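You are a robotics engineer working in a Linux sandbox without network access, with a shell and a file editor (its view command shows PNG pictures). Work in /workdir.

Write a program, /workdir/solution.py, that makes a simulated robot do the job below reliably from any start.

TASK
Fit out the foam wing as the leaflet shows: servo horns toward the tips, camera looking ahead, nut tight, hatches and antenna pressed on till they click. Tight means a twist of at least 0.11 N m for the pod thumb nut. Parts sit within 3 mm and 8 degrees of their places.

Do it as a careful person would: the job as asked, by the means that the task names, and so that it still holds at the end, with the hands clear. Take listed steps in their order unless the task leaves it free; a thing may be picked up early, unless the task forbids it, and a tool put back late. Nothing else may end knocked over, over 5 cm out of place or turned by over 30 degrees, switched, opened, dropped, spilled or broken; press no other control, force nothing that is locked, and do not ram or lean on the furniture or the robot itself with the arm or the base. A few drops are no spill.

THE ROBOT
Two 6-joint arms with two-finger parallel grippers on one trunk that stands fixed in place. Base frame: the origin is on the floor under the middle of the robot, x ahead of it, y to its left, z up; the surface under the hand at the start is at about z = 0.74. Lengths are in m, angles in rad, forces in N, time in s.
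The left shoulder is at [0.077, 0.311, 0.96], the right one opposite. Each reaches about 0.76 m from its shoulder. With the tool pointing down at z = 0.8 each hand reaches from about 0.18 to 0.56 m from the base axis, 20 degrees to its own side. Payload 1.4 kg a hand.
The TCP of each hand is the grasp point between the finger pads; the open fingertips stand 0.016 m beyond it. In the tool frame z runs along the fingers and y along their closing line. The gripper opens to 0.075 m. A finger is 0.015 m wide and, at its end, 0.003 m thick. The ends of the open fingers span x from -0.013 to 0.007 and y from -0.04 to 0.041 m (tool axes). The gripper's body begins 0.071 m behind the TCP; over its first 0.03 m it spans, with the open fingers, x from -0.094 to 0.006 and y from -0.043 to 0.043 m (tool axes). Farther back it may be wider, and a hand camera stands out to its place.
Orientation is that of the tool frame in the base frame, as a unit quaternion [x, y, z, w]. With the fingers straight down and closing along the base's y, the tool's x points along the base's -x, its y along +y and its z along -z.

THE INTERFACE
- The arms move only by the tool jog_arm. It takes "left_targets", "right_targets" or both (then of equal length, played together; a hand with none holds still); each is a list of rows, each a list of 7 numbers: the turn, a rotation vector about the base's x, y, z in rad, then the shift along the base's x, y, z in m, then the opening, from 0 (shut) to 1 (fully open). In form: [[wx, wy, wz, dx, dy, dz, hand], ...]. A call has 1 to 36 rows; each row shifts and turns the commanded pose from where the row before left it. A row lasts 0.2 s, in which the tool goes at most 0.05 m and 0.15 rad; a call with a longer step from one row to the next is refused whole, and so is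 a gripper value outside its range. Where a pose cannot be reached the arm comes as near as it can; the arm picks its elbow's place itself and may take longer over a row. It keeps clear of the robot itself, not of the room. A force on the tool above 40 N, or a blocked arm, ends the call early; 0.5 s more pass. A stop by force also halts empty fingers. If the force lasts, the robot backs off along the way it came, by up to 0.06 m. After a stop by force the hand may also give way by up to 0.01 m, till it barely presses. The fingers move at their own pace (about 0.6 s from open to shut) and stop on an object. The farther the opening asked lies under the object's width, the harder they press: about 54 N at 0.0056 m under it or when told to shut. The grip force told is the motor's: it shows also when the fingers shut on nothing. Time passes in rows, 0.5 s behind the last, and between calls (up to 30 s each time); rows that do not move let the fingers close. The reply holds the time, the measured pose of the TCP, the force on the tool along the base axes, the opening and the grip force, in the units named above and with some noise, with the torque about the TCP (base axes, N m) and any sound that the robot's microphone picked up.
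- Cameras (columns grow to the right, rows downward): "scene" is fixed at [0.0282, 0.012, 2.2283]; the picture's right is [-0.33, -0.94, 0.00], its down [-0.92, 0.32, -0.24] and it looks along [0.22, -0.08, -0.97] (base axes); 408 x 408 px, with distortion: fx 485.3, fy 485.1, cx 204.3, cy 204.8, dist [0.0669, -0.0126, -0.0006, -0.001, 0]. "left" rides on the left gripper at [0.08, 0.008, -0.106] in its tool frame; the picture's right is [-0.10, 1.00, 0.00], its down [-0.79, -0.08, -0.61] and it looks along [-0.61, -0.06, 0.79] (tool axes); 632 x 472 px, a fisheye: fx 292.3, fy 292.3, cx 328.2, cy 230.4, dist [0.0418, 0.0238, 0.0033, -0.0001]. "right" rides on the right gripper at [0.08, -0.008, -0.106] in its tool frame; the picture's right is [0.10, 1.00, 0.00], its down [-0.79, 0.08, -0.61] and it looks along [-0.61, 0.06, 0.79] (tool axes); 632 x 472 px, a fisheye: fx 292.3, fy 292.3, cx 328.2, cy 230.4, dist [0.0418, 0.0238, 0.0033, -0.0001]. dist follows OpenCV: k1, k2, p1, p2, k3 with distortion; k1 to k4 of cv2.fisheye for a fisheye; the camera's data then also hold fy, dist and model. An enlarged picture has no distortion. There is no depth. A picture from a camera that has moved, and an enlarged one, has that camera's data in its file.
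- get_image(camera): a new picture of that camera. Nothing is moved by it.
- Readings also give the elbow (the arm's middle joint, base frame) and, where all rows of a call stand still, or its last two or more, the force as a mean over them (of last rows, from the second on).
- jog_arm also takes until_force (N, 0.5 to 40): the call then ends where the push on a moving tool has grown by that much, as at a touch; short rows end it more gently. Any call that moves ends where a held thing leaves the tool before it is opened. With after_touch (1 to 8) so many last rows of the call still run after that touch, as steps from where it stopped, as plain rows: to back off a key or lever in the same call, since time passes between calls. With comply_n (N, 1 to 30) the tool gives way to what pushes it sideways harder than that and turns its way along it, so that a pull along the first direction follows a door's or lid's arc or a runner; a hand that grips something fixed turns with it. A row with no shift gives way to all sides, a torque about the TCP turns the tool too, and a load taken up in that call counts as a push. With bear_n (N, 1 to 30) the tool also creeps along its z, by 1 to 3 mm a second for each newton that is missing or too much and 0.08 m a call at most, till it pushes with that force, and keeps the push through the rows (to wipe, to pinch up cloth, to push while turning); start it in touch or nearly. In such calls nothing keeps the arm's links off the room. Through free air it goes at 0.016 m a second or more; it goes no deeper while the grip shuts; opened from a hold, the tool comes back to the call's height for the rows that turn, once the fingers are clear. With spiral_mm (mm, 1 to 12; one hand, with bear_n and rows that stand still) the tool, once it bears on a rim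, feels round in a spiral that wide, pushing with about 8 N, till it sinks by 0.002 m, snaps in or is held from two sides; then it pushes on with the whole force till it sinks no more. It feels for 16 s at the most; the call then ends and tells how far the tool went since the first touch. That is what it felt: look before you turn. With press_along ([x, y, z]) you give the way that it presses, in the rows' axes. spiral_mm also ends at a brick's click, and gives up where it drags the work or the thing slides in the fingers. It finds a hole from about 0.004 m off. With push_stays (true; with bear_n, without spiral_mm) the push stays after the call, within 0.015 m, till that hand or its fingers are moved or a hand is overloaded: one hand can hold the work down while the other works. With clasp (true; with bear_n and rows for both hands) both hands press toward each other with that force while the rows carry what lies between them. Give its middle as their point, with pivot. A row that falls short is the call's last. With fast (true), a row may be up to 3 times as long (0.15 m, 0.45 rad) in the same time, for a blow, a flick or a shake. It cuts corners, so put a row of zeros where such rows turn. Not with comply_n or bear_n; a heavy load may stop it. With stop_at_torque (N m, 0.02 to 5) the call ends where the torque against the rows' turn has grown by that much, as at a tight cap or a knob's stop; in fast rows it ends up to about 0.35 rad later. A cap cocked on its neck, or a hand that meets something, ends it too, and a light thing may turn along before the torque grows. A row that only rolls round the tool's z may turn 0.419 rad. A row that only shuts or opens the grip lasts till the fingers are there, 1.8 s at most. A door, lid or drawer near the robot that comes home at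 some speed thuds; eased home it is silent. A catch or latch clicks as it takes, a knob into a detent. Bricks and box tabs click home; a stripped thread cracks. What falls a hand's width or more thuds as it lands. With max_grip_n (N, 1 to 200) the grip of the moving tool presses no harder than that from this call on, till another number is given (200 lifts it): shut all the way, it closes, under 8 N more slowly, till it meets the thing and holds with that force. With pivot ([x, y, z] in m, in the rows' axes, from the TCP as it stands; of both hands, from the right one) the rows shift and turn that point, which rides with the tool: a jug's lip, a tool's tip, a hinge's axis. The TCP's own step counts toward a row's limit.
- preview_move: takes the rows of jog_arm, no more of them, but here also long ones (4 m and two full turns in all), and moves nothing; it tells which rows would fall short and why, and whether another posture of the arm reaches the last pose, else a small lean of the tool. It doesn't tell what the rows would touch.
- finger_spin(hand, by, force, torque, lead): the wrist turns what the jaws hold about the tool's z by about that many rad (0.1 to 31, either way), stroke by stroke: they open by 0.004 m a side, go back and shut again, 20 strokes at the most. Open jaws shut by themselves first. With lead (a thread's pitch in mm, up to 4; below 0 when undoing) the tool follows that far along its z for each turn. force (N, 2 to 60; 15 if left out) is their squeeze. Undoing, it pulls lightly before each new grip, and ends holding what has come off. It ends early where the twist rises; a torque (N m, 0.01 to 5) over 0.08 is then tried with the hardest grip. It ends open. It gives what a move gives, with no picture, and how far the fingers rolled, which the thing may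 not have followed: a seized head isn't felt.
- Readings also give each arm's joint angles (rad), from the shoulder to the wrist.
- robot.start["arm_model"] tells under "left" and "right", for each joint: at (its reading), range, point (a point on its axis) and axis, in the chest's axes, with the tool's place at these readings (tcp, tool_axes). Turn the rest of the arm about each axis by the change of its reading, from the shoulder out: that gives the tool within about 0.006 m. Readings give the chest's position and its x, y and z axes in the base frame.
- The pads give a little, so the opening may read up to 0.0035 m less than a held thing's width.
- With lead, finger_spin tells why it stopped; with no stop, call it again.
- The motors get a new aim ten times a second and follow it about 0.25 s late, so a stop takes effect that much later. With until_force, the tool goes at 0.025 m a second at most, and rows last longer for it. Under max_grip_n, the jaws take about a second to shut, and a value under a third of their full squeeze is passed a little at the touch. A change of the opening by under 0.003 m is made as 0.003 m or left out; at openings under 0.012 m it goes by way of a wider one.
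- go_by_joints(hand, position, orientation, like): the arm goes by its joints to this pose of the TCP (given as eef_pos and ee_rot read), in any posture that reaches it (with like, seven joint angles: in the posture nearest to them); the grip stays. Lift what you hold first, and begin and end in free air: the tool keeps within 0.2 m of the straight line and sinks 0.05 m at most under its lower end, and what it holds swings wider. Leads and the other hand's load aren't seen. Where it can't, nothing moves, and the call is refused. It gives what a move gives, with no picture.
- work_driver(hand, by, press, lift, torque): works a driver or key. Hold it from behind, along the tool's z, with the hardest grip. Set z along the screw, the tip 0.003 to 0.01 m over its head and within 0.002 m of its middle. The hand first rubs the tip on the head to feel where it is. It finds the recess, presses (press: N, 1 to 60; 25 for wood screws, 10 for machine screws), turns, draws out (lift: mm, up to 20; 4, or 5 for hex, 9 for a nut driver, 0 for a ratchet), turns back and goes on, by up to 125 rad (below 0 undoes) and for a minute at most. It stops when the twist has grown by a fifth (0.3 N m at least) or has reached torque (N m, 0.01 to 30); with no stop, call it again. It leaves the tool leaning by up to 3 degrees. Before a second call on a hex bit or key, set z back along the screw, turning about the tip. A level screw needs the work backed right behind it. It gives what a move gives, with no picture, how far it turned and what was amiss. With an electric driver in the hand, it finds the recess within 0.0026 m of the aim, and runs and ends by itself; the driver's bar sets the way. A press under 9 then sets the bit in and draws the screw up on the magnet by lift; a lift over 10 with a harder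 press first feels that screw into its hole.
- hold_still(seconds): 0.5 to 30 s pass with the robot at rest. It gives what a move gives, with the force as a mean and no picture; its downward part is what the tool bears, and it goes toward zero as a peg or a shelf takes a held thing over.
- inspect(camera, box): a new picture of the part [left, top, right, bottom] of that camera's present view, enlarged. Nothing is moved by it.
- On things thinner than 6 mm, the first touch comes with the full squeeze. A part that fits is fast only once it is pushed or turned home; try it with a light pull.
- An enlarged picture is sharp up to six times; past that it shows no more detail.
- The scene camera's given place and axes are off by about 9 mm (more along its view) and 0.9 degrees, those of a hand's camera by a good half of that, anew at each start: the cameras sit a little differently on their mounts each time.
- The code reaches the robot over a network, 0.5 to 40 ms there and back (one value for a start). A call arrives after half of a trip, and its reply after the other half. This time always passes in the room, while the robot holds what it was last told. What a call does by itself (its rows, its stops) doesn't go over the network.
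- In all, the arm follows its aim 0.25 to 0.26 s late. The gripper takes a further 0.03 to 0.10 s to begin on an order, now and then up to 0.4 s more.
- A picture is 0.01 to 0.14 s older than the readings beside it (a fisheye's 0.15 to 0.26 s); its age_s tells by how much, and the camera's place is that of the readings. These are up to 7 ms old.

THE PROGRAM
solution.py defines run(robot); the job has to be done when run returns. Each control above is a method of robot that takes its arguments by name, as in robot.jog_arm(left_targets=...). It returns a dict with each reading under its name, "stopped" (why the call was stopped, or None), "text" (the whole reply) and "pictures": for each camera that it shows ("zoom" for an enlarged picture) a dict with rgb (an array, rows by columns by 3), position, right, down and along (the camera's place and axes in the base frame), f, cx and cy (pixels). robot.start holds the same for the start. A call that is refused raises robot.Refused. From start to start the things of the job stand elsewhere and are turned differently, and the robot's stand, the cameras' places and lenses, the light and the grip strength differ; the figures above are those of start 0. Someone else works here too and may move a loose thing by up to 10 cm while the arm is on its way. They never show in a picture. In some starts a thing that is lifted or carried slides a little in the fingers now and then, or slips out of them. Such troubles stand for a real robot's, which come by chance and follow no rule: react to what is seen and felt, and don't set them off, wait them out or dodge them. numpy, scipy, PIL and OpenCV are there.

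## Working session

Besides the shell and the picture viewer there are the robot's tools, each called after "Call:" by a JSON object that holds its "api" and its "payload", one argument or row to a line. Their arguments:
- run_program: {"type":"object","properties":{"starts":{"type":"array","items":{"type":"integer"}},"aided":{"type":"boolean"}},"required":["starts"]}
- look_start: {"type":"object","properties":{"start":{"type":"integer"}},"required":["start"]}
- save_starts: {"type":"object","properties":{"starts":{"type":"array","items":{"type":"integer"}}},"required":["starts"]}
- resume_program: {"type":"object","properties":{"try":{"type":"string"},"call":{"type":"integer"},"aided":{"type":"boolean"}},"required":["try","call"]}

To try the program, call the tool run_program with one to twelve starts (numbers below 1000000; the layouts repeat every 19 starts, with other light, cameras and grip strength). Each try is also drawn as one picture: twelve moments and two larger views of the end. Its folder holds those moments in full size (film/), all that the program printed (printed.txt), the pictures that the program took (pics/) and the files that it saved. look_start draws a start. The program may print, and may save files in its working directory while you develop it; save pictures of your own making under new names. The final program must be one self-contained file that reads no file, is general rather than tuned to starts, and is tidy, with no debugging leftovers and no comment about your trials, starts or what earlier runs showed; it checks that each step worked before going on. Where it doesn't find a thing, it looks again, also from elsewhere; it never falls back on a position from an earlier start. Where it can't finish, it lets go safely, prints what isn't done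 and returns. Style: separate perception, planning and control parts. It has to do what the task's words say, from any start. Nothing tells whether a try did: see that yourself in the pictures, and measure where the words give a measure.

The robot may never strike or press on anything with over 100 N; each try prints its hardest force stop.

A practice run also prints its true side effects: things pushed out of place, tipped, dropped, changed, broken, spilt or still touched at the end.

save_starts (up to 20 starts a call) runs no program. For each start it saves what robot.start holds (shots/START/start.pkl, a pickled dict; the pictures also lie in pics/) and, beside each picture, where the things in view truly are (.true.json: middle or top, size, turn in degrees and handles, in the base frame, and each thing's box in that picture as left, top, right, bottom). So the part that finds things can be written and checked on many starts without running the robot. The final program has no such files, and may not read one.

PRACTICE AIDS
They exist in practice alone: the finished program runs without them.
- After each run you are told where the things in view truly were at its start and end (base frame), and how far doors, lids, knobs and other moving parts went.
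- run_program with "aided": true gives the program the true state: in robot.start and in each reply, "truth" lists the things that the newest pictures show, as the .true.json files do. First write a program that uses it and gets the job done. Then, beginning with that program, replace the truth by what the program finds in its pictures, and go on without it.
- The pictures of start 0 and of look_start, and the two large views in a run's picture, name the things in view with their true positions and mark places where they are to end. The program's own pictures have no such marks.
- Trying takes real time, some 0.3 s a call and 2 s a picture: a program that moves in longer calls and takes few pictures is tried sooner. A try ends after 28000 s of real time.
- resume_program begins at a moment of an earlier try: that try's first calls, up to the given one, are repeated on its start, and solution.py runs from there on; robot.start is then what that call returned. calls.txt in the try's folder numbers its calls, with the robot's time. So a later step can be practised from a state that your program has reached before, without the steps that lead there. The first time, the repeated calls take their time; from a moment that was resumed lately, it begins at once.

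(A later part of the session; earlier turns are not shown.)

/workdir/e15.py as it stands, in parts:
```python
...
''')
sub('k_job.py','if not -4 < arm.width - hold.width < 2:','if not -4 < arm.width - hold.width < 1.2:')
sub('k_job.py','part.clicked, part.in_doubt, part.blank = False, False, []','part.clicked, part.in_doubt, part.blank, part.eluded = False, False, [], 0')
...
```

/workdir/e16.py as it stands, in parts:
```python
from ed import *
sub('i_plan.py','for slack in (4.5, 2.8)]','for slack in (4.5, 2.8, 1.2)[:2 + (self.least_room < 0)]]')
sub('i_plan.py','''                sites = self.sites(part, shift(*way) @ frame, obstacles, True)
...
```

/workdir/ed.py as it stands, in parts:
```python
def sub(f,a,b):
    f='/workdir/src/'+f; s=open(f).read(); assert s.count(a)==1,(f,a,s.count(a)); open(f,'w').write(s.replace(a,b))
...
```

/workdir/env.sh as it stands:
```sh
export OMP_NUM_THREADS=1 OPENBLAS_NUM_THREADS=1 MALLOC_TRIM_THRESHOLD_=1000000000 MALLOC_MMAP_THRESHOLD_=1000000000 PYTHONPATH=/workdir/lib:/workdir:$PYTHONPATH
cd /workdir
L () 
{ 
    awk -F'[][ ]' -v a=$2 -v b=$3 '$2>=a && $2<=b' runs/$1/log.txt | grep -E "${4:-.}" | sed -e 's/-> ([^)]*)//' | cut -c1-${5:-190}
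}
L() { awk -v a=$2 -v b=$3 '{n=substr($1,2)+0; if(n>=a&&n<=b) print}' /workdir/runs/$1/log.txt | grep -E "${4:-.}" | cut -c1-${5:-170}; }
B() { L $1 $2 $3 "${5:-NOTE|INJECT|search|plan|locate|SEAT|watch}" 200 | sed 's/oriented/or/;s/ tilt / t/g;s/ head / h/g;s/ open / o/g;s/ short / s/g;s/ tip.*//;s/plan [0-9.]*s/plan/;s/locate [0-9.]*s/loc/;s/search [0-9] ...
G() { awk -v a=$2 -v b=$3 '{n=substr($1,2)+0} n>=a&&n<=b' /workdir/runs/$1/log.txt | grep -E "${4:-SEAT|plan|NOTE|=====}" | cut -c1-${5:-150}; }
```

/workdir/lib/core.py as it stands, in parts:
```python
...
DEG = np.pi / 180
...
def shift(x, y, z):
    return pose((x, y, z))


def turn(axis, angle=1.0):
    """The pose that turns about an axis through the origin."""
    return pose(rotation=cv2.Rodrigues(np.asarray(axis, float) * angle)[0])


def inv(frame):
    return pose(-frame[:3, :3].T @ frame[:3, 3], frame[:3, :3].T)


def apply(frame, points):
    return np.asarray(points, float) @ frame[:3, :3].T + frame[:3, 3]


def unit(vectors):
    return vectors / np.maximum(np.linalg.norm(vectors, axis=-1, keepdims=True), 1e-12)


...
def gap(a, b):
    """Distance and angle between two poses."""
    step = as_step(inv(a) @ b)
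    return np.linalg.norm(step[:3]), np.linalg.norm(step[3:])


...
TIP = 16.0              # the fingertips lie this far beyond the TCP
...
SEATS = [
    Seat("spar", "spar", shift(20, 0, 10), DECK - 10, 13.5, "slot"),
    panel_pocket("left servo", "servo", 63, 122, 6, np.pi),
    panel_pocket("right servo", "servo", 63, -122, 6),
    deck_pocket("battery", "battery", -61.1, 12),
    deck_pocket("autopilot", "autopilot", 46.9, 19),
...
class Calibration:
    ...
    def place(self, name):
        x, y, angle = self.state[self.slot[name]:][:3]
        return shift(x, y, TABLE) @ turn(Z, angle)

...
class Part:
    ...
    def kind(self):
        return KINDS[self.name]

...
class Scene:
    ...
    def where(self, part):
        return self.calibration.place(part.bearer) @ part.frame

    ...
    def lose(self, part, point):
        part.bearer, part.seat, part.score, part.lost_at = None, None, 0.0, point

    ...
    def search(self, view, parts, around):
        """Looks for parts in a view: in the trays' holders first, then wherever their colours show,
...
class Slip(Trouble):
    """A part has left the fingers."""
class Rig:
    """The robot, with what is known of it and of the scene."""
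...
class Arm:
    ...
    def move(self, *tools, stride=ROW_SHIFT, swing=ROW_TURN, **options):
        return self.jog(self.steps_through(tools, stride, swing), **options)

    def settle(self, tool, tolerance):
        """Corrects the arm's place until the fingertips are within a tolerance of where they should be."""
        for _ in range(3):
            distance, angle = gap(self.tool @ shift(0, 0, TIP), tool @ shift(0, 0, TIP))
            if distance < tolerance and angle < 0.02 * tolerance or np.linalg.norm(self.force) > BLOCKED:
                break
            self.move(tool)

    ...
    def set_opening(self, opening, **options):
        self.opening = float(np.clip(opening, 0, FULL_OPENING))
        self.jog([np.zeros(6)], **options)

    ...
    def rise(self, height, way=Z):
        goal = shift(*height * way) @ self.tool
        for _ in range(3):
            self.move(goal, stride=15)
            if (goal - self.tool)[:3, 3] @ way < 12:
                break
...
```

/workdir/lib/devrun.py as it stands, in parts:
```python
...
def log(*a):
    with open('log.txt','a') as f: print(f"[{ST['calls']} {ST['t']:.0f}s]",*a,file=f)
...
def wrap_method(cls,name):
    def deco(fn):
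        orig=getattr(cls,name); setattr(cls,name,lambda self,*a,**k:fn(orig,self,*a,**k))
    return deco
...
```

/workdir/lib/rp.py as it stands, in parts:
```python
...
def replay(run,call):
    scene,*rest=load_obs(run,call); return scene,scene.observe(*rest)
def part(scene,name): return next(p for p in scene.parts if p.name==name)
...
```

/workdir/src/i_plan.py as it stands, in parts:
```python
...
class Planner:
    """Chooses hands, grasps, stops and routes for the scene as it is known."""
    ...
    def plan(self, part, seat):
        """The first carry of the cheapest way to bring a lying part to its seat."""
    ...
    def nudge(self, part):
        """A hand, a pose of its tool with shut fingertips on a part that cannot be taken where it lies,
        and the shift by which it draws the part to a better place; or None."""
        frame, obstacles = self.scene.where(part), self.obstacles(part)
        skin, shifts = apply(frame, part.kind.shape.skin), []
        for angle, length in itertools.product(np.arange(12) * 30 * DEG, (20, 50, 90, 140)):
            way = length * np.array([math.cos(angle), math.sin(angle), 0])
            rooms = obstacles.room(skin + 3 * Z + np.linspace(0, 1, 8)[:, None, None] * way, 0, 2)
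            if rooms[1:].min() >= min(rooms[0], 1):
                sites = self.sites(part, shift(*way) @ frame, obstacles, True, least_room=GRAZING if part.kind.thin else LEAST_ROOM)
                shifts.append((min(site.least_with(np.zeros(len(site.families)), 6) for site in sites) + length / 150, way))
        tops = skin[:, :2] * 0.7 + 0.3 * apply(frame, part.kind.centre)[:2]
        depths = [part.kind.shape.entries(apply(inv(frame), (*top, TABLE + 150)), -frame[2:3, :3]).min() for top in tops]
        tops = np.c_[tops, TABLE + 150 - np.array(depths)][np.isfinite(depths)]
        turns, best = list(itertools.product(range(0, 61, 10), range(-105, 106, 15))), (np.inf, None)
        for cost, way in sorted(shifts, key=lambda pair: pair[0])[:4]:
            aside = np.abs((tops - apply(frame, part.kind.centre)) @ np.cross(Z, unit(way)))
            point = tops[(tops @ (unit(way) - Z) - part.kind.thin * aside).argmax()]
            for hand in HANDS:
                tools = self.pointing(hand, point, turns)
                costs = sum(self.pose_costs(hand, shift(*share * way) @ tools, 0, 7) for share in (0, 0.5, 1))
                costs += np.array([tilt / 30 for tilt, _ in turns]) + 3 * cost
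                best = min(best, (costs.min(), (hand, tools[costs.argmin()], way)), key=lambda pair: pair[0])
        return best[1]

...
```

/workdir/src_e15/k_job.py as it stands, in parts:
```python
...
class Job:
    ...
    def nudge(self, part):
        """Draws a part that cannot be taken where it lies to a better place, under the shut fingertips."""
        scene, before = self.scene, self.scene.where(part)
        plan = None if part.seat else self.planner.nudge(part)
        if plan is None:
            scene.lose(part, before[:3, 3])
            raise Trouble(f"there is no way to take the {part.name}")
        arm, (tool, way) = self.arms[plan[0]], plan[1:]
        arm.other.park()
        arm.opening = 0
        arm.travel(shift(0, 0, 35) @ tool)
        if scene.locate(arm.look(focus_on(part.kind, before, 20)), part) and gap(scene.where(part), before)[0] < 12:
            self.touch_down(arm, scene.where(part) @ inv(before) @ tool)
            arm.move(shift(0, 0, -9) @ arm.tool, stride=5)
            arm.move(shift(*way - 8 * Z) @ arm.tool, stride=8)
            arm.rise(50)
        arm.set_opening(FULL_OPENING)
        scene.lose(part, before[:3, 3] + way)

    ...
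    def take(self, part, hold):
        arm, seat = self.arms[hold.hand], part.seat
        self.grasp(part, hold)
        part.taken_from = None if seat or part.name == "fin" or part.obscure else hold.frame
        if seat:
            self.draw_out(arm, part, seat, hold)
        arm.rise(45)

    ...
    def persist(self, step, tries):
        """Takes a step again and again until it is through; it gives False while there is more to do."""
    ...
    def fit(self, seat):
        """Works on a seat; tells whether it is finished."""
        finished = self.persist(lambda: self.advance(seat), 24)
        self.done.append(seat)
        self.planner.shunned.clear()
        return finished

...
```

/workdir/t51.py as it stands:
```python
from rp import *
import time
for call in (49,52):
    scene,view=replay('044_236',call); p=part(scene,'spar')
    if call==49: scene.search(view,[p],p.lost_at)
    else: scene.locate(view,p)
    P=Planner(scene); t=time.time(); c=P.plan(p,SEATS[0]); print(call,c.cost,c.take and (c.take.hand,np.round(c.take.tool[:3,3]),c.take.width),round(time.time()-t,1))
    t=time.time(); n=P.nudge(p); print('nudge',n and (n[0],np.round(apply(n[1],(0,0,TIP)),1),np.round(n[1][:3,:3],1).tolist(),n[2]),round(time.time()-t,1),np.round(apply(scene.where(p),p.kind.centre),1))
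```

View /workdir/v/a.png

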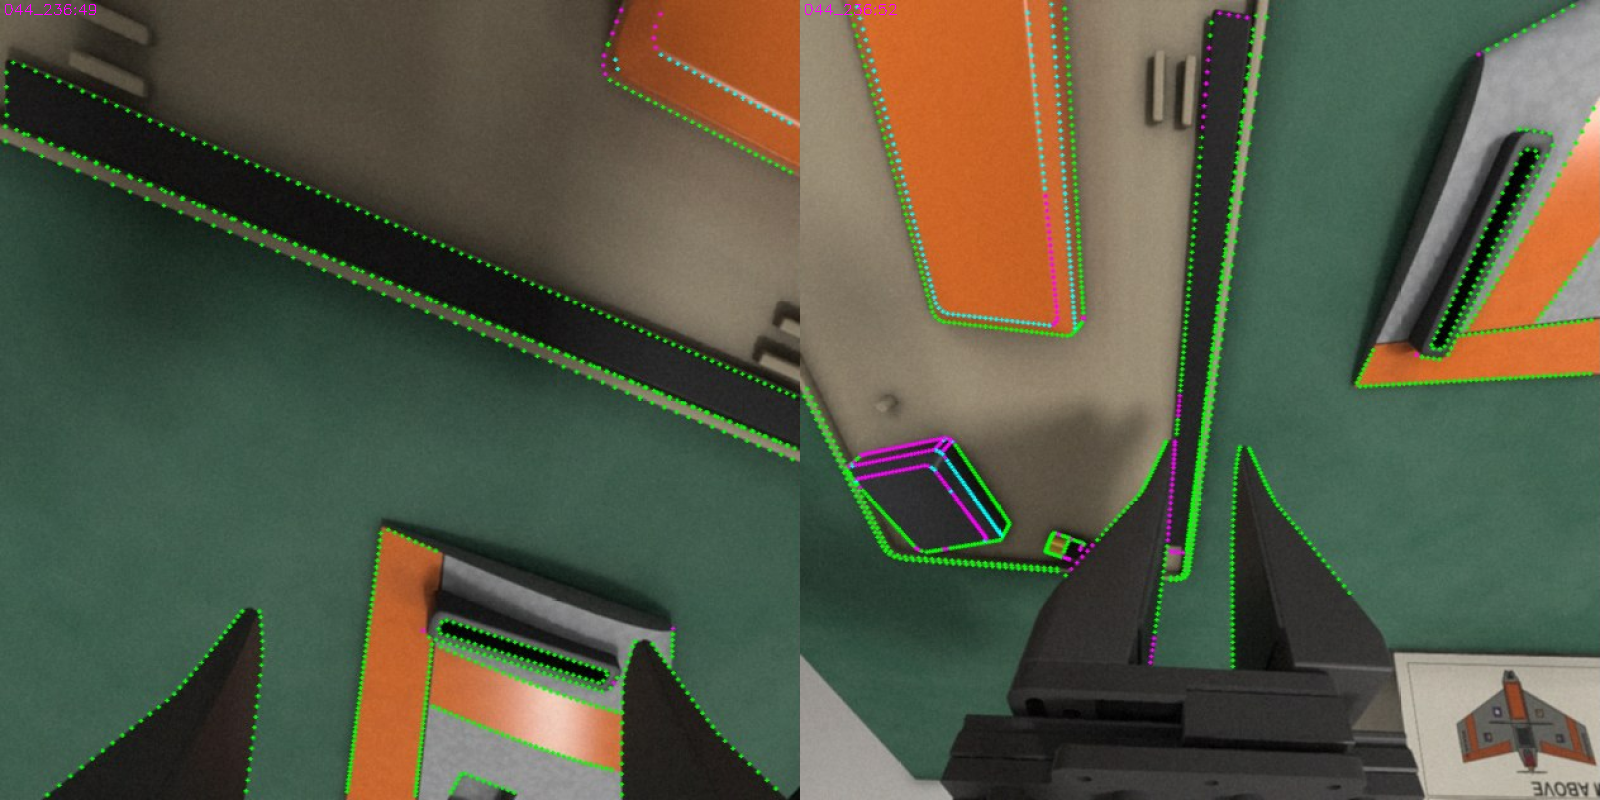

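```bash
cd /workdir; source env.sh; cat > e17.py <<'E'
from ed import *
sub('i_plan.py','(20, 50, 90, 140)):','(4, 20, 50, 90, 140)[not part.kind.thin:]):')
sub('k_job.py','arm.move(shift(*way - 8 * Z) @ arm.tool, stride=8)','arm.move(shift(*way + 6 * unit(way) - 8 * Z) @ arm.tool, stride=6)')
E
python3 e17.py; python3 build.py; cat >> t51.py <<'E'
scene,view=replay('044_236',49); p=part(scene,'spar'); scene.search(view,[p],p.lost_at)
for dy in (3,3.5,4,4.6):
    f0=p.frame.copy(); p.frame=shift(0,-dy,0)@p.frame; c=Planner(scene).plan(p,SEATS[0]); print(dy,c.cost,c.take and (np.round(apply(inv(scene.where(p))@c.take.tool,(0,0,TIP)),1),c.take.opening)); p.frame=f0
E
python3 t51.py; cat > solution.py <<'E'
import sys,os; sys.path[:0]=['/workdir/lib','/workdir']; os.environ['OMP_NUM_THREADS']=os.environ['OPENBLAS_NUM_THREADS']='1'
from devrun import *
START=int(os.getcwd().split('start')[-1])
ST['drop']=START!=236
@wrap_method(Job,'insert')
def _(orig,job,part,seat):
    if not ST.pop('drop',0): return orig(job,part,seat)
    arm=job.arms[part.bearer]; T=job.rig.calibration.place('hatch tray'); log('INJECT drop')
    f=T@shift(8,79,17)@turn(X,-50*DEG)@turn(Z,np.pi/2)
    tool=min((f@s@inv(part.frame) for s in (np.eye(4),turn(Z,np.pi))),key=lambda t:gap(t,arm.tool)[1])
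    arm.move(shift(0,0,30)@tool,stride=8); arm.move(tool,stride=6); arm.settle(tool,1.2); arm.set_opening(16); arm.rise(50)
    job.scene.lose(part,f[:3,3]); raise Slip('injected')
@guarded
def run(robot):
    ST['cap']=800; job=Job(Rig(robot)); ST['job']=job; job.persist(job.survey,3); job.persist(job.arrange,1)
    print('DONE',job.fit(SEATS[0])); job.persist(job.withdraw,3)
E
```

```text
49 inf None 4.1
nudge ('right', array([ 475.8, -311.7,  749.8]), [[-1.0, -0.2, 0.0], [-0.2, 1.0, 0.0], [0.0, 0.0, -1.0]], array([-0., -4.,  0.])) 3.6 [ 475.7 -308.   747.3]
52 14.487333862920645 ('right', array([ 469., -308.,  762.]), np.float64(12.0)) 3.6
nudge ('right', array([ 554.1, -308.4,  752. ]), [[0.2, -0.8, 0.5], [-1.0, -0.2, -0.0], [0.1, -0.5, -0.9]], array([140.,   0.,   0.])) 4.2 [ 477.7 -308.2  749.5]
3 inf None
3.5 16.19276286847679 (array([3., 1., 6.]), np.float64(17.6))
4 14.77155075509979 (array([ 2.1, -5. ,  6. ]), np.float64(14.4))
4.6 14.056072852125096 (array([ 2.1, -5. ,  6. ]), np.float64(14.4))
```

```bash
cd /workdir; source env.sh; ls; wc -l solution.py solution_043.py; head -60 solution.py
```

```text
__pycache__
brief.sh
build.py
dev_drop.sh
dev_full.sh
dev_sol.sh
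e1.py
e10.py
e11.py
e12.py
e13.py
e14.py
e15.py
e16.py
e17.py
e2.py
e3.py
e4.py
e5.py
e6.py
e7.py
e8.py
e9.py
ed.py
env.sh
exp1.py
fingercal.pkl
h.txt
kin0.pkl
kin1.pkl
lib
mont.py
o1.txt
o2.txt
partcal0.pkl
partcal1.pkl
partcal2.pkl
partcal3.pkl
partcal4.pkl
pics
prevD.pkl
runs
shots
show.py
show2.py
show3.py
slip0.pkl
slip1.pkl
solution.py
solution_038.py
solution_043.py
src
src_031
src_032
src_033
src_034
src_035
src_037
src_038
src_043
src_e15
start0
t1.py
t10.py
t11.py
t12.py
t13.py
t14.py
t15.py
t16.py
t17.py
t18.py
t19.py
t2.py
t20.py
t21.py
t22.py
t23.py
t24.py
t25.py
t26.py
t27.py
t28.py
t29.py
t3.py
t30.py
t31.py
t32.py
t33.py
t34.py
t35.py
t36.py
t37.py
t38.py
t39.py
t4.py
t40.py
t41.py
t42.py
t43.py
t44.py
t45.py
t46.py
t47.py
t48.py
t49.py
t5.py
t50.py
t51.py
t52.py
t6.py
t7.py
t8.py
t9.py
unused.py
v
wing_sfm.pkl
wing_sfm2.pkl
wing_sfm3.pkl
wing_sfm4.pkl
wingcal.pkl
    16 solution.py
  3519 solution_043.py
  3535 total
import sys,os; sys.path[:0]=['/workdir/lib','/workdir']; os.environ['OMP_NUM_THREADS']=os.environ['OPENBLAS_NUM_THREADS']='1'
from devrun import *
START=int(os.getcwd().split('start')[-1])
ST['drop']=START!=236
@wrap_method(Job,'insert')
def _(orig,job,part,seat):
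    if not ST.pop('drop',0): return orig(job,part,seat)
    arm=job.arms[part.bearer]; T=job.rig.calibration.place('hatch tray'); log('INJECT drop')
    f=T@shift(8,79,17)@turn(X,-50*DEG)@turn(Z,np.pi/2)
    tool=min((f@s@inv(part.frame) for s in (np.eye(4),turn(Z,np.pi))),key=lambda t:gap(t,arm.tool)[1])
    arm.move(shift(0,0,30)@tool,stride=8); arm.move(tool,stride=6); arm.settle(tool,1.2); arm.set_opening(16); arm.rise(50)
    job.scene.lose(part,f[:3,3]); raise Slip('injected')
@guarded
def run(robot):
    ST['cap']=800; job=Job(Rig(robot)); ST['job']=job; job.persist(job.survey,3); job.persist(job.arrange,1)
    print('DONE',job.fit(SEATS[0])); job.persist(job.withdraw,3)
```

Call:
{"api": "run_program", "payload": {
  "starts": [236,244,245,246],
  "aided": true
}}

```text
start 236: the program ran to its end; ended at 107 s after 67 calls; force stops 0; side effects: none; picture: runs/045_start236/film.png
truly, at the start (base frame, m): foam wing middle [0.471, -0.03, 0.758], turned -90.0 degrees; carbon spar middle [0.462, -0.336, 0.75], turned 0.0 degrees; wing battery middle [0.386, 0.406, 0.756], turned -102.0 degrees; radio receiver middle [0.354, 0.351, 0.751], turned -102.0 degrees; autopilot module middle [0.469, 0.374, 0.752], turned -52.0 degrees; motor driver middle [0.396, 0.342, 0.751], turned -102.0 degrees; wing camera middle [0.507, 0.316, 0.757], turned -102.0 degrees; satellite receiver middle [0.451, 0.328, 0.752], turned -102.0 degrees; video transmitter middle [0.521, 0.376, 0.755], turned -102.0 degrees; servo middle [0.346, 0.298, 0.756], turned -102.0 degrees; servo middle [0.385, 0.287, 0.756], turned 40.0 degrees; wing fin middle [0.474, 0.272, 0.783], turned -102.0 degrees; wing fin middle [0.554, 0.254, 0.783], turned -102.0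 degrees; motor pod middle [0.567, 0.335, 0.759], turned -102.0 degrees; nose hatch middle [0.391, -0.396, 0.753], turned -90.0 degrees; tail hatch middle [0.551, -0.456, 0.752], turned -71.0 degrees
truly, at the end (base frame, m): foam wing middle [0.331, -0.024, 0.758], turned -91.0 degrees; carbon spar middle [0.35, -0.024, 0.756], turned 89.0 degrees; wing battery middle [0.386, 0.406, 0.756], turned -102.0 degrees; radio receiver middle [0.354, 0.351, 0.751], turned -102.0 degrees; autopilot module middle [0.469, 0.374, 0.752], turned -52.0 degrees; motor driver middle [0.396, 0.342, 0.751], turned -102.0 degrees; wing camera middle [0.507, 0.316, 0.757], turned -102.0 degrees; satellite receiver middle [0.451, 0.328, 0.752], turned -102.0 degrees; video transmitter middle [0.521, 0.376, 0.755], turned -102.0 degrees; servo middle [0.346, 0.298, 0.756], turned -102.0 degrees; servo middle [0.385, 0.287, 0.756], turned 40.0 degrees; wing fin middle [0.474, 0.272, 0.783], turned -102.0 degrees; wing fin middle [0.554, 0.254, 0.783], turned -102.0 degrees; motor pod middle [0.567, 0.335, 0.759], turned -102.0 degrees; nose hatch middle [0.391, -0.396, 0.753], turned -90.0 degrees; tail hatch middle [0.551, -0.456, 0.752], turned -71.0 degrees
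DONE True

start 244: the program ran to its end; ended at 470 s after 246 calls; force stops 0; side effects: none; picture: runs/045_start244/film.png
truly, at the start (base frame, m): foam wing middle [0.348, -0.11, 0.758], turned -89.0 degrees; carbon spar middle [0.384, -0.403, 0.75], turned -6.0 degrees; wing battery middle [0.26, 0.29, 0.756], turned -92.0 degrees; radio receiver middle [0.237, 0.231, 0.751], turned -92.0 degrees; autopilot module middle [0.326, 0.285, 0.752], turned 91.0 degrees; motor driver middle [0.281, 0.229, 0.751], turned -92.0 degrees; wing camera middle [0.395, 0.222, 0.757], turned -92.0 degrees; satellite receiver middle [0.337, 0.225, 0.752], turned -92.0 degrees; video transmitter middle [0.372, 0.275, 0.755], turned 147.0 degrees; servo middle [0.239, 0.177, 0.756], turned -92.0 degrees; servo middle [0.295, 0.175, 0.756], turned -92.0 degrees; wing fin middle [0.37, 0.173, 0.783], turned -92.0 degrees; wing fin middle [0.452, 0.17, 0.783], turned -92.0 degrees; motor pod middle [0.451, 0.252, 0.759], turned -92.0 degrees; nose hatch middle [0.308, -0.455, 0.753], turned -96.0 degrees; tail hatch middle [0.471, -0.47, 0.752], turned -173.0 degrees
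truly, at the end (base frame, m): foam wing middle [0.348, -0.11, 0.758], turned -89.0 degrees; carbon spar middle [0.394, -0.364, 0.742], turned -4.0 degrees; wing battery middle [0.26, 0.29, 0.756], turned -92.0 degrees; radio receiver middle [0.237, 0.231, 0.751], turned -92.0 degrees; autopilot module middle [0.326, 0.285, 0.752], turned 91.0 degrees; motor driver middle [0.281, 0.229, 0.751], turned -92.0 degrees; wing camera middle [0.395, 0.222, 0.757], turned -92.0 degrees; satellite receiver middle [0.337, 0.225, 0.752], turned -92.0 degrees; video transmitter middle [0.372, 0.275, 0.755], turned 147.0 degrees; servo middle [0.239, 0.177, 0.756], turned -92.0 degrees; servo middle [0.295, 0.175, 0.756], turned -92.0 degrees; wing fin middle [0.37, 0.173, 0.783], turned -92.0 degrees; wing fin middle [0.452, 0.17, 0.783], turned -92.0 degrees; motor pod middle [0.451, 0.252, 0.759], turned -92.0 degrees; nose hatch middle [0.308, -0.455, 0.753], turned -96.0 degrees; tail hatch middle [0.471, -0.47, 0.752], turned -173.0 degrees
CRASH )
                                                                ~~^^^^^^^^^^^^^^^^^^
  File "/workdir/lib/devrun.py", line 21, in _
    if time.time()-T0>ST.get('cap',3600): raise SystemError('time cap')
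                                          ^^^^^^^^^^^^^^^^^^^^^^^^^^^^^
SystemError: time cap

start 245: the program ran to its end; ended at 399 s after 237 calls; force stops 0; side effects: none; picture: runs/045_start245/film.png
truly, at the start (base frame, m): foam wing middle [0.353, -0.169, 0.758], turned -89.0 degrees; carbon spar middle [0.385, -0.444, 0.75], turned -2.0 degrees; wing battery middle [0.256, 0.22, 0.756], turned -90.0 degrees; radio receiver middle [0.236, 0.16, 0.751], turned -90.0 degrees; autopilot module middle [0.336, 0.22, 0.752], turned -90.0 degrees; motor driver middle [0.284, 0.171, 0.751], turned 110.0 degrees; wing camera middle [0.38, 0.166, 0.757], turned 41.0 degrees; satellite receiver middle [0.336, 0.158, 0.752], turned -90.0 degrees; video transmitter middle [0.394, 0.22, 0.755], turned -90.0 degrees; servo middle [0.24, 0.106, 0.756], turned -90.0 degrees; servo middle [0.296, 0.106, 0.756], turned -90.0 degrees; wing fin middle [0.371, 0.108, 0.783], turned -90.0 degrees; wing fin middle [0.453, 0.108, 0.783], turned -90.0 degrees; motor pod middle [0.448, 0.19, 0.759], turned -90.0 degrees; nose hatch middle [0.314, -0.502, 0.753], turned -92.0 degrees; tail hatch middle [0.482, -0.561, 0.752], turned -77.0 degrees
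truly, at the end (base frame, m): foam wing middle [0.353, -0.169, 0.758], turned -89.0 degrees; carbon spar middle [0.384, -0.429, 0.746], turned -1.0 degrees; wing battery middle [0.256, 0.22, 0.756], turned -90.0 degrees; radio receiver middle [0.236, 0.16, 0.751], turned -90.0 degrees; autopilot module middle [0.336, 0.22, 0.752], turned -90.0 degrees; motor driver middle [0.284, 0.171, 0.751], turned 110.0 degrees; wing camera middle [0.38, 0.166, 0.757], turned 41.0 degrees; satellite receiver middle [0.336, 0.158, 0.752], turned -90.0 degrees; video transmitter middle [0.394, 0.22, 0.755], turned -90.0 degrees; servo middle [0.24, 0.106, 0.756], turned -90.0 degrees; servo middle [0.296, 0.106, 0.756], turned -90.0 degrees; wing fin middle [0.371, 0.108, 0.783], turned -90.0 degrees; wing fin middle [0.453, 0.108, 0.783], turned -90.0 degrees; motor pod middle [0.448, 0.19, 0.759], turned -90.0 degrees; nose hatch middle [0.314, -0.502, 0.753], turned -92.0 degrees; tail hatch middle [0.482, -0.561, 0.752], turned -77.0 degrees
DONE False

start 246: the program ran to its end; ended at 170 s after 98 calls; force stops 0; side effects: none; picture: runs/045_start246/film.png
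truly, at the start (base frame, m): foam wing middle [0.336, 0.031, 0.758], turned -92.0 degrees; carbon spar middle [0.333, -0.239, 0.75], turned -1.0 degrees; wing battery middle [0.267, 0.445, 0.756], turned -97.0 degrees; radio receiver middle [0.24, 0.388, 0.751], turned -97.0 degrees; autopilot module middle [0.336, 0.436, 0.752], turned -13.0 degrees; motor driver middle [0.284, 0.382, 0.751], turned -97.0 degrees; wing camera middle [0.397, 0.367, 0.757], turned -97.0 degrees; satellite receiver middle [0.339, 0.374, 0.752], turned -97.0 degrees; video transmitter middle [0.404, 0.428, 0.755], turned -97.0 degrees; servo middle [0.225, 0.334, 0.756], turned -104.0 degrees; servo middle [0.294, 0.327, 0.756], turned -97.0 degrees; wing fin middle [0.368, 0.32, 0.783], turned -97.0 degrees; wing fin middle [0.45, 0.31, 0.783], turned -97.0 degrees; motor pod middle [0.454, 0.392, 0.759], turned -97.0 degrees; nose hatch middle [0.262, -0.297, 0.753], turned -91.0 degrees; tail hatch middle [0.39, -0.3, 0.752], turned -91.0 degrees
truly, at the end (base frame, m): foam wing middle [0.335, 0.032, 0.758], turned -92.0 degrees; carbon spar middle [0.353, 0.032, 0.756], turned 88.0 degrees; wing battery middle [0.267, 0.445, 0.756], turned -97.0 degrees; radio receiver middle [0.24, 0.388, 0.751], turned -97.0 degrees; autopilot module middle [0.336, 0.436, 0.752], turned -13.0 degrees; motor driver middle [0.284, 0.382, 0.751], turned -97.0 degrees; wing camera middle [0.397, 0.367, 0.757], turned -97.0 degrees; satellite receiver middle [0.339, 0.374, 0.752], turned -97.0 degrees; video transmitter middle [0.404, 0.428, 0.755], turned -97.0 degrees; servo middle [0.225, 0.334, 0.756], turned -104.0 degrees; servo middle [0.294, 0.327, 0.756], turned -97.0 degrees;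 wing fin middle [0.368, 0.32, 0.783], turned -97.0 degrees; wing fin middle [0.45, 0.31, 0.783], turned -97.0 degrees; motor pod middle [0.454, 0.392, 0.759], turned -97.0 degrees; nose hatch middle [0.261, -0.306, 0.753], turned -91.0 degrees; tail hatch middle [0.389, -0.309, 0.752], turned -91.0 degrees
DONE True
```

```bash
cd /workdir; source env.sh; for s in 244 245 246; do echo == $s; G 045_start$s 0 400 'INJECT|NOTE|plan|locate|search' 170 | head -48; done
```

```text
== 244
[8 10s] search 8s servo:0.62 servo:0.67 batte:0.81 autop:0.70 recei:0.83 motor:0.68 trans:0.67 satel:0.74 pod:0.88 camer:0.61 fin:0.69 fin:0.74
[16 28s] search 2s spar:0.95 nut:0.68 tail :0.74 nose :0.81 anten:0.65*
[16 28s] plan 2.7s spar spar 2.4 right tilt 0 head -5 open 14 short 0.0 > right tilt 0 head 92 open 12 short 13.5 tip (0.0 -1.0 5.6) w 5.0
[19 36s] locate 0.1s spar True 0.69 (0.1 0.9 0.6 | -0.0 -0.0 0.0) up 1.00 oriented True
[26 44s] INJECT drop
[33 52s] NOTE injected
[36 54s] search 1s spar:0.61
[36 54s] plan 0.3s spar spar 3.6 right tilt 0 head -5 open 12 short 0.0 > right tilt 0 head 92 open 12 short 11.8 tip (0.0 -1.0 4.1) w 5.0
[39 57s] locate 0.9s spar True 0.60 (0.3 4.6 -0.6 | 0.0 -0.0 0.0) up 1.00 oriented True
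[45 66s] NOTE the spar slipped out of the fingers
[48 67s] search 2s spar:0.61*
[48 67s] plan 5.5s spar table 13.3 right tilt 4 head -2 open 21 short 0.0 > HANDOVER tip (-12.2 -3.2 6.0) w 12.0
[51 76s] locate 0.8s spar True 0.63 (-0.3 -2.2 3.3 | -1.5 -0.2 4.5) up 0.00 oriented True
[58 84s] NOTE the fingers did not close on the spar
[59 86s] plan 5.3s spar table 13.9 right tilt 39 head -1 open 21 short 0.0 > HANDOVER tip (-7.1 5.8 6.0) w 12.0
[62 92s] locate 1.0s spar True 0.53 (6.6 -4.1 0.6 | 0.0 0.0 6.4) up -0.00 oriented True
[67 98s] NOTE the fingers did not close on the spar
[71 102s] search 4s spar:0.53*
[74 112s] locate 1.1s spar True 0.42 (9.7 8.2 0.4 | 0.4 0.0 0.0) up -0.00 oriented True
[74 112s] plan 5.1s spar table 13.5 right tilt 15 head -2 open 21 short 0.0 > HANDOVER tip (-8.4 -4.3 6.0) w 12.0
[77 122s] locate 1.1s spar True 0.59 (12.3 11.4 -6.9 | -0.3 -0.0 -4.2) up 0.00 oriented True
[77 122s] plan 6.5s spar table 13.1 right tilt 26 head -2 open 18 short 0.0 > HANDOVER tip (-1.1 -16.8 6.0) w 12.0
[80 130s] locate 0.1s spar True 0.70 (-1.4 -3.8 -0.1 | 0.2 0.0 -0.1) up 0.00 oriented True
[86 136s] NOTE the fingers did not close on the spar
[87 138s] plan 4.8s spar table 16.3 right tilt 19 head -2 open 18 short 0.0 > HANDOVER tip (1.7 1.5 6.0) w 12.0
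[90 144s] locate 1.0s spar True 0.59 (-7.4 -3.5 0.0 | 0.1 0.0 0.7) up 0.00 oriented True
[96 152s] NOTE the fingers did not close on the spar
[100 155s] search 4s spar:0.53*
[103 163s] locate 1.1s spar False 0.53 (0.0 0.0 0.0 | 0.0 0.0 0.0) up -0.00 oriented False
[106 172s] search 2s spar:0.50*
[109 180s] locate 1.2s spar True 0.49 (-3.7 -1.8 2.1 | 169.9 31.3 -2.0) up -0.00 oriented True
[109 180s] plan 5.2s spar table 13.4 right tilt 9 head 5 open 21 short 0.0 > HANDOVER tip (-10.0 4.7 6.0) w 12.0
[112 191s] locate 0.8s spar True 0.48 (21.6 13.3 2.1 | -170.3 -31.3 1.9) up -0.00 oriented True
[112 191s] plan 4.6s spar table 12.9 right tilt 0 head -2 open 18 short 0.0 > HANDOVER tip (3.1 -4.4 6.0) w 12.0
[115 198s] locate 1.1s spar True 0.56 (-6.6 0.0 1.0 | 0.3 -0.0 -0.0) up -0.00 oriented True
[119 204s] NOTE the fingers did not close on the spar
[120 205s] plan 4.5s spar table 14.0 right tilt 30 head -2 open 21 short 0.0 > HANDOVER tip (-4.0 12.1 6.0) w 12.0
[123 211s] locate 0.7s spar True 0.44 (1.7 0.0 0.2 | 0.1 -0.0 -0.0) up -0.00 oriented True
[127 217s] NOTE the fingers did not close on the spar
[131 220s] search 3s spar:0.54*
[134 228s] locate 0.8s spar True 0.42 (8.3 9.2 0.2 | -0.1 0.0 0.0) up 0.00 oriented True
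[134 228s] plan 4.3s spar table 14.5 right tilt 0 head -1 open 21 short 0.0 > HANDOVER tip (4.6 17.2 6.0) w 12.0
[137 237s] locate 0.7s spar True 0.58 (14.1 12.6 -7.4 | 0.1 0.0 -4.5) up 0.00 oriented True
[137 237s] plan 4.2s spar table 18.0 right tilt 40 head -2 open 21 short 0.0 > HANDOVER tip (1.1 -17.9 6.0) w 12.0
[140 245s] locate 0.1s spar True 0.67 (-0.0 -4.3 0.3 | 0.4 0.0 1.2) up 0.00 oriented True
[145 251s] NOTE the fingers did not close on the spar
[146 252s] plan 4.7s spar table 19.0 right tilt 12 head -2 open 21 short 0.0 > HANDOVER tip (-0.6 -17.3 6.0) w 12.0
[149 258s] locate 0.1s spar True 0.70 (-3.9 2.1 -0.3 | -0.2 -0.0 -2.4) up 0.00 oriented True
== 245
[8 11s] search 8s servo:0.66 servo:0.72 batte:0.83 autop:0.72 recei:0.66 motor:0.76 trans:0.72 satel:0.78 pod:0.87 camer:0.56 fin:0.72 fin:0.75
[16 30s] search 3s spar:0.93 nut:0.62 tail :0.73 nose :0.76 anten:0.68*
[16 30s] plan 3.0s spar spar 2.4 right tilt 0 head -2 open 14 short 0.0 > right tilt 0 head 90 open 12 short 13.5 tip (0.0 -1.0 5.6) w 5.0
[19 39s] locate 0.1s spar True 0.78 (0.2 -1.0 -0.5 | 0.0 -0.0 0.0) up 1.00 oriented True
[25 46s] INJECT drop
[31 54s] NOTE injected
[34 56s] search 1s spar:0.70*
[34 56s] plan 4.6s spar table 13.7 right tilt 0 head -2 open 21 short 0.0 > HANDOVER tip (4.6 1.0 6.0) w 12.0
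[37 64s] locate 1.0s spar True 0.73 (-5.8 4.4 1.1 | -0.5 -0.0 0.0) up 0.00 oriented True
[41 70s] NOTE the fingers did not close on the spar
[42 71s] plan 5.4s spar table 14.2 right tilt 30 head -1 open 21 short 0.0 > HANDOVER tip (-2.2 0.2 6.0) w 12.0
[45 78s] locate 0.0s spar True 0.67 (0.4 4.6 0.2 | 0.1 0.0 0.0) up -0.00 oriented True
[51 84s] NOTE the fingers did not close on the spar
[55 88s] search 1s spar:0.69*
[55 88s] plan 5.0s spar table 18.3 right tilt 26 head -1 open 18 short 0.0 > HANDOVER tip (-0.9 -0.6 6.0) w 12.0
[58 97s] locate 0.9s spar True 0.71 (-1.0 4.5 -0.0 | 0.2 -0.0 -0.5) up -0.00 oriented True
[63 104s] NOTE the fingers did not close on the spar
[64 105s] plan 5.1s spar table 14.7 right tilt 56 head -1 open 21 short 0.0 > HANDOVER tip (0.2 -15.6 6.0) w 12.0
[67 112s] locate 1.0s spar True 0.65 (-2.2 12.1 -2.2 | 0.2 -0.0 -3.7) up -0.00 oriented True
[68 116s] plan 4.9s spar table 12.0 right tilt 30 head -1 open 18 short 0.0 > HANDOVER tip (-4.1 -15.0 6.0) w 12.0
[71 122s] locate 1.1s spar True 0.66 (5.0 -15.2 14.4 | 179.8 0.0 -0.0) up 0.00 oriented True
[71 122s] plan 6.7s spar table 19.5 right tilt 15 head -1 open 18 short 0.0 > HANDOVER tip (0.2 1.1 6.0) w 12.0
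[74 132s] locate 0.1s spar True 0.72 (-5.3 -1.6 0.0 | 0.3 -0.0 0.0) up 0.00 oriented True
[80 138s] NOTE the fingers did not close on the spar
[84 141s] search 1s spar:0.68*
[84 141s] plan 5.3s spar table 22.5 right tilt 26 head -1 open 18 short 0.0 > HANDOVER tip (-0.9 -0.6 6.0) w 12.0
[87 151s] locate 0.7s spar True 0.72 (-1.2 4.2 0.1 | 0.3 -0.0 -0.4) up -0.00 oriented True
[91 156s] NOTE the fingers did not close on the spar
[92 157s] plan 4.0s spar table 15.5 right tilt 56 head -1 open 21 short 0.0 > HANDOVER tip (0.9 -16.9 6.0) w 12.0
[95 163s] locate 0.8s spar True 0.61 (1.0 -2.4 -1.7 | -0.4 0.0 0.2) up -0.00 oriented True
[96 166s] plan 4.0s spar table 17.0 right tilt 56 head -1 open 21 short 0.0 > HANDOVER tip (1.7 -18.2 6.0) w 12.0
[99 174s] locate 0.7s spar True 0.61 (-1.3 3.4 -1.0 | -0.1 0.0 -0.7) up -0.00 oriented True
[100 177s] plan 5.2s spar table 15.4 right tilt 57 head -1 open 21 short 0.0 > HANDOVER tip (0.2 -15.6 6.0) w 12.0
[103 186s] locate 0.8s spar True 0.65 (-1.2 3.1 -0.7 | 0.3 -0.0 -3.5) up -0.00 oriented True
[104 190s] plan 4.5s spar table 16.9 right tilt 45 head -1 open 21 short 0.0 > HANDOVER tip (1.1 -17.9 6.0) w 12.0
[107 195s] locate 0.1s spar True 0.72 (-8.2 6.2 -0.4 | 0.1 0.0 0.0) up -0.00 oriented True
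[111 201s] NOTE the fingers did not close on the spar
[114 204s] search 1s spar:0.67*
[114 204s] plan 4.3s spar table 22.2 right tilt 0 head -1 open 21 short 0.0 > HANDOVER tip (3.1 1.0 6.0) w 12.0
[117 212s] locate 0.7s spar True 0.69 (-3.7 5.7 0.2 | 0.1 -0.0 -0.0) up -0.00 oriented True
[124 220s] NOTE the fingers did not close on the spar
[125 221s] plan 4.2s spar table 15.2 right tilt 45 head -1 open 21 short 0.0 > HANDOVER tip (-1.0 -15.8 6.0) w 12.0
[128 227s] locate 0.1s spar True 0.74 (-5.9 3.0 -2.2 | -0.3 -0.0 0.0) up 0.00 oriented True
[132 234s] NOTE the fingers did not close on the spar
[136 237s] search 1s spar:0.67*
[136 237s] plan 4.8s spar table 25.5 right tilt 0 head -1 open 21 short 0.0 > HANDOVER tip (3.1 1.0 6.0) w 12.0
[139 245s] locate 0.7s spar True 0.71 (-3.5 5.5 0.2 | 0.1 -0.0 -0.0) up -0.00 oriented True
[143 251s] NOTE the fingers did not close on the spar
== 246
[8 11s] search 9s servo:0.73 servo:0.72 batte:0.60 autop:0.60 recei:0.83 motor:0.77 trans:0.72 satel:0.75 pod:0.87 camer:0.64 fin:0.67 fin:0.52
[16 28s] search 3s spar:0.87 nut:0.67 tail :0.76 nose :0.80 anten:0.65*
[16 28s] plan 2.6s spar spar 2.4 right tilt 0 head -0 open 14 short 0.0 > right tilt 0 head 89 open 12 short 13.5 tip (0.0 -1.0 5.6) w 5.0
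[19 36s] locate 0.1s spar True 0.71 (0.8 0.9 0.3 | -0.0 -0.0 -0.1) up 1.00 oriented True
[24 43s] INJECT drop
[28 49s] NOTE injected
[31 51s] search 4s spar:0.52*
[34 58s] locate 1.3s spar True 0.59 (-1.2 7.0 -0.7 | -0.1 -0.0 0.0) up -0.00 oriented True
[34 58s] plan 7.5s spar table 14.6 right tilt 30 head -0 open 21 short 0.0 > HANDOVER tip (0.1 6.6 6.0) w 12.0
[37 70s] locate 1.0s spar True 0.59 (-3.8 -0.5 0.2 | 0.0 0.0 -0.0) up -0.00 oriented True
[41 81s] NOTE the fingers did not close on the spar
[43 84s] plan 6.1s spar table 14.1 right tilt 0 head -0 open 18 short 0.0 > HANDOVER tip (1.6 -4.4 6.0) w 12.0
[46 91s] locate 0.1s spar True 0.72 (5.5 3.5 0.1 | 0.1 -0.0 -0.0) up 0.00 oriented True
[46 91s] plan 6.1s spar table 18.8 right tilt 30 head -1 open 21 short 0.0 > HANDOVER tip (-1.3 -5.0 6.0) w 12.0
[49 99s] locate 0.1s spar True 0.73 (3.6 0.5 0.9 | -0.1 0.0 0.0) up 0.00 oriented True
[56 112s] NOTE the fingers did not close on the spar
[62 117s] search 1s spar:0.69
[62 117s] plan 1.1s spar spar 4.0 right tilt 0 head -1 open 14 short 0.0 > right tilt 0 head 89 open 12 short 13.5 tip (0.0 -1.0 5.6) w 5.0
[65 121s] locate 0.9s spar True 0.73 (2.8 -0.7 -0.8 | 0.0 -0.0 0.3) up 1.00 oriented True
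```

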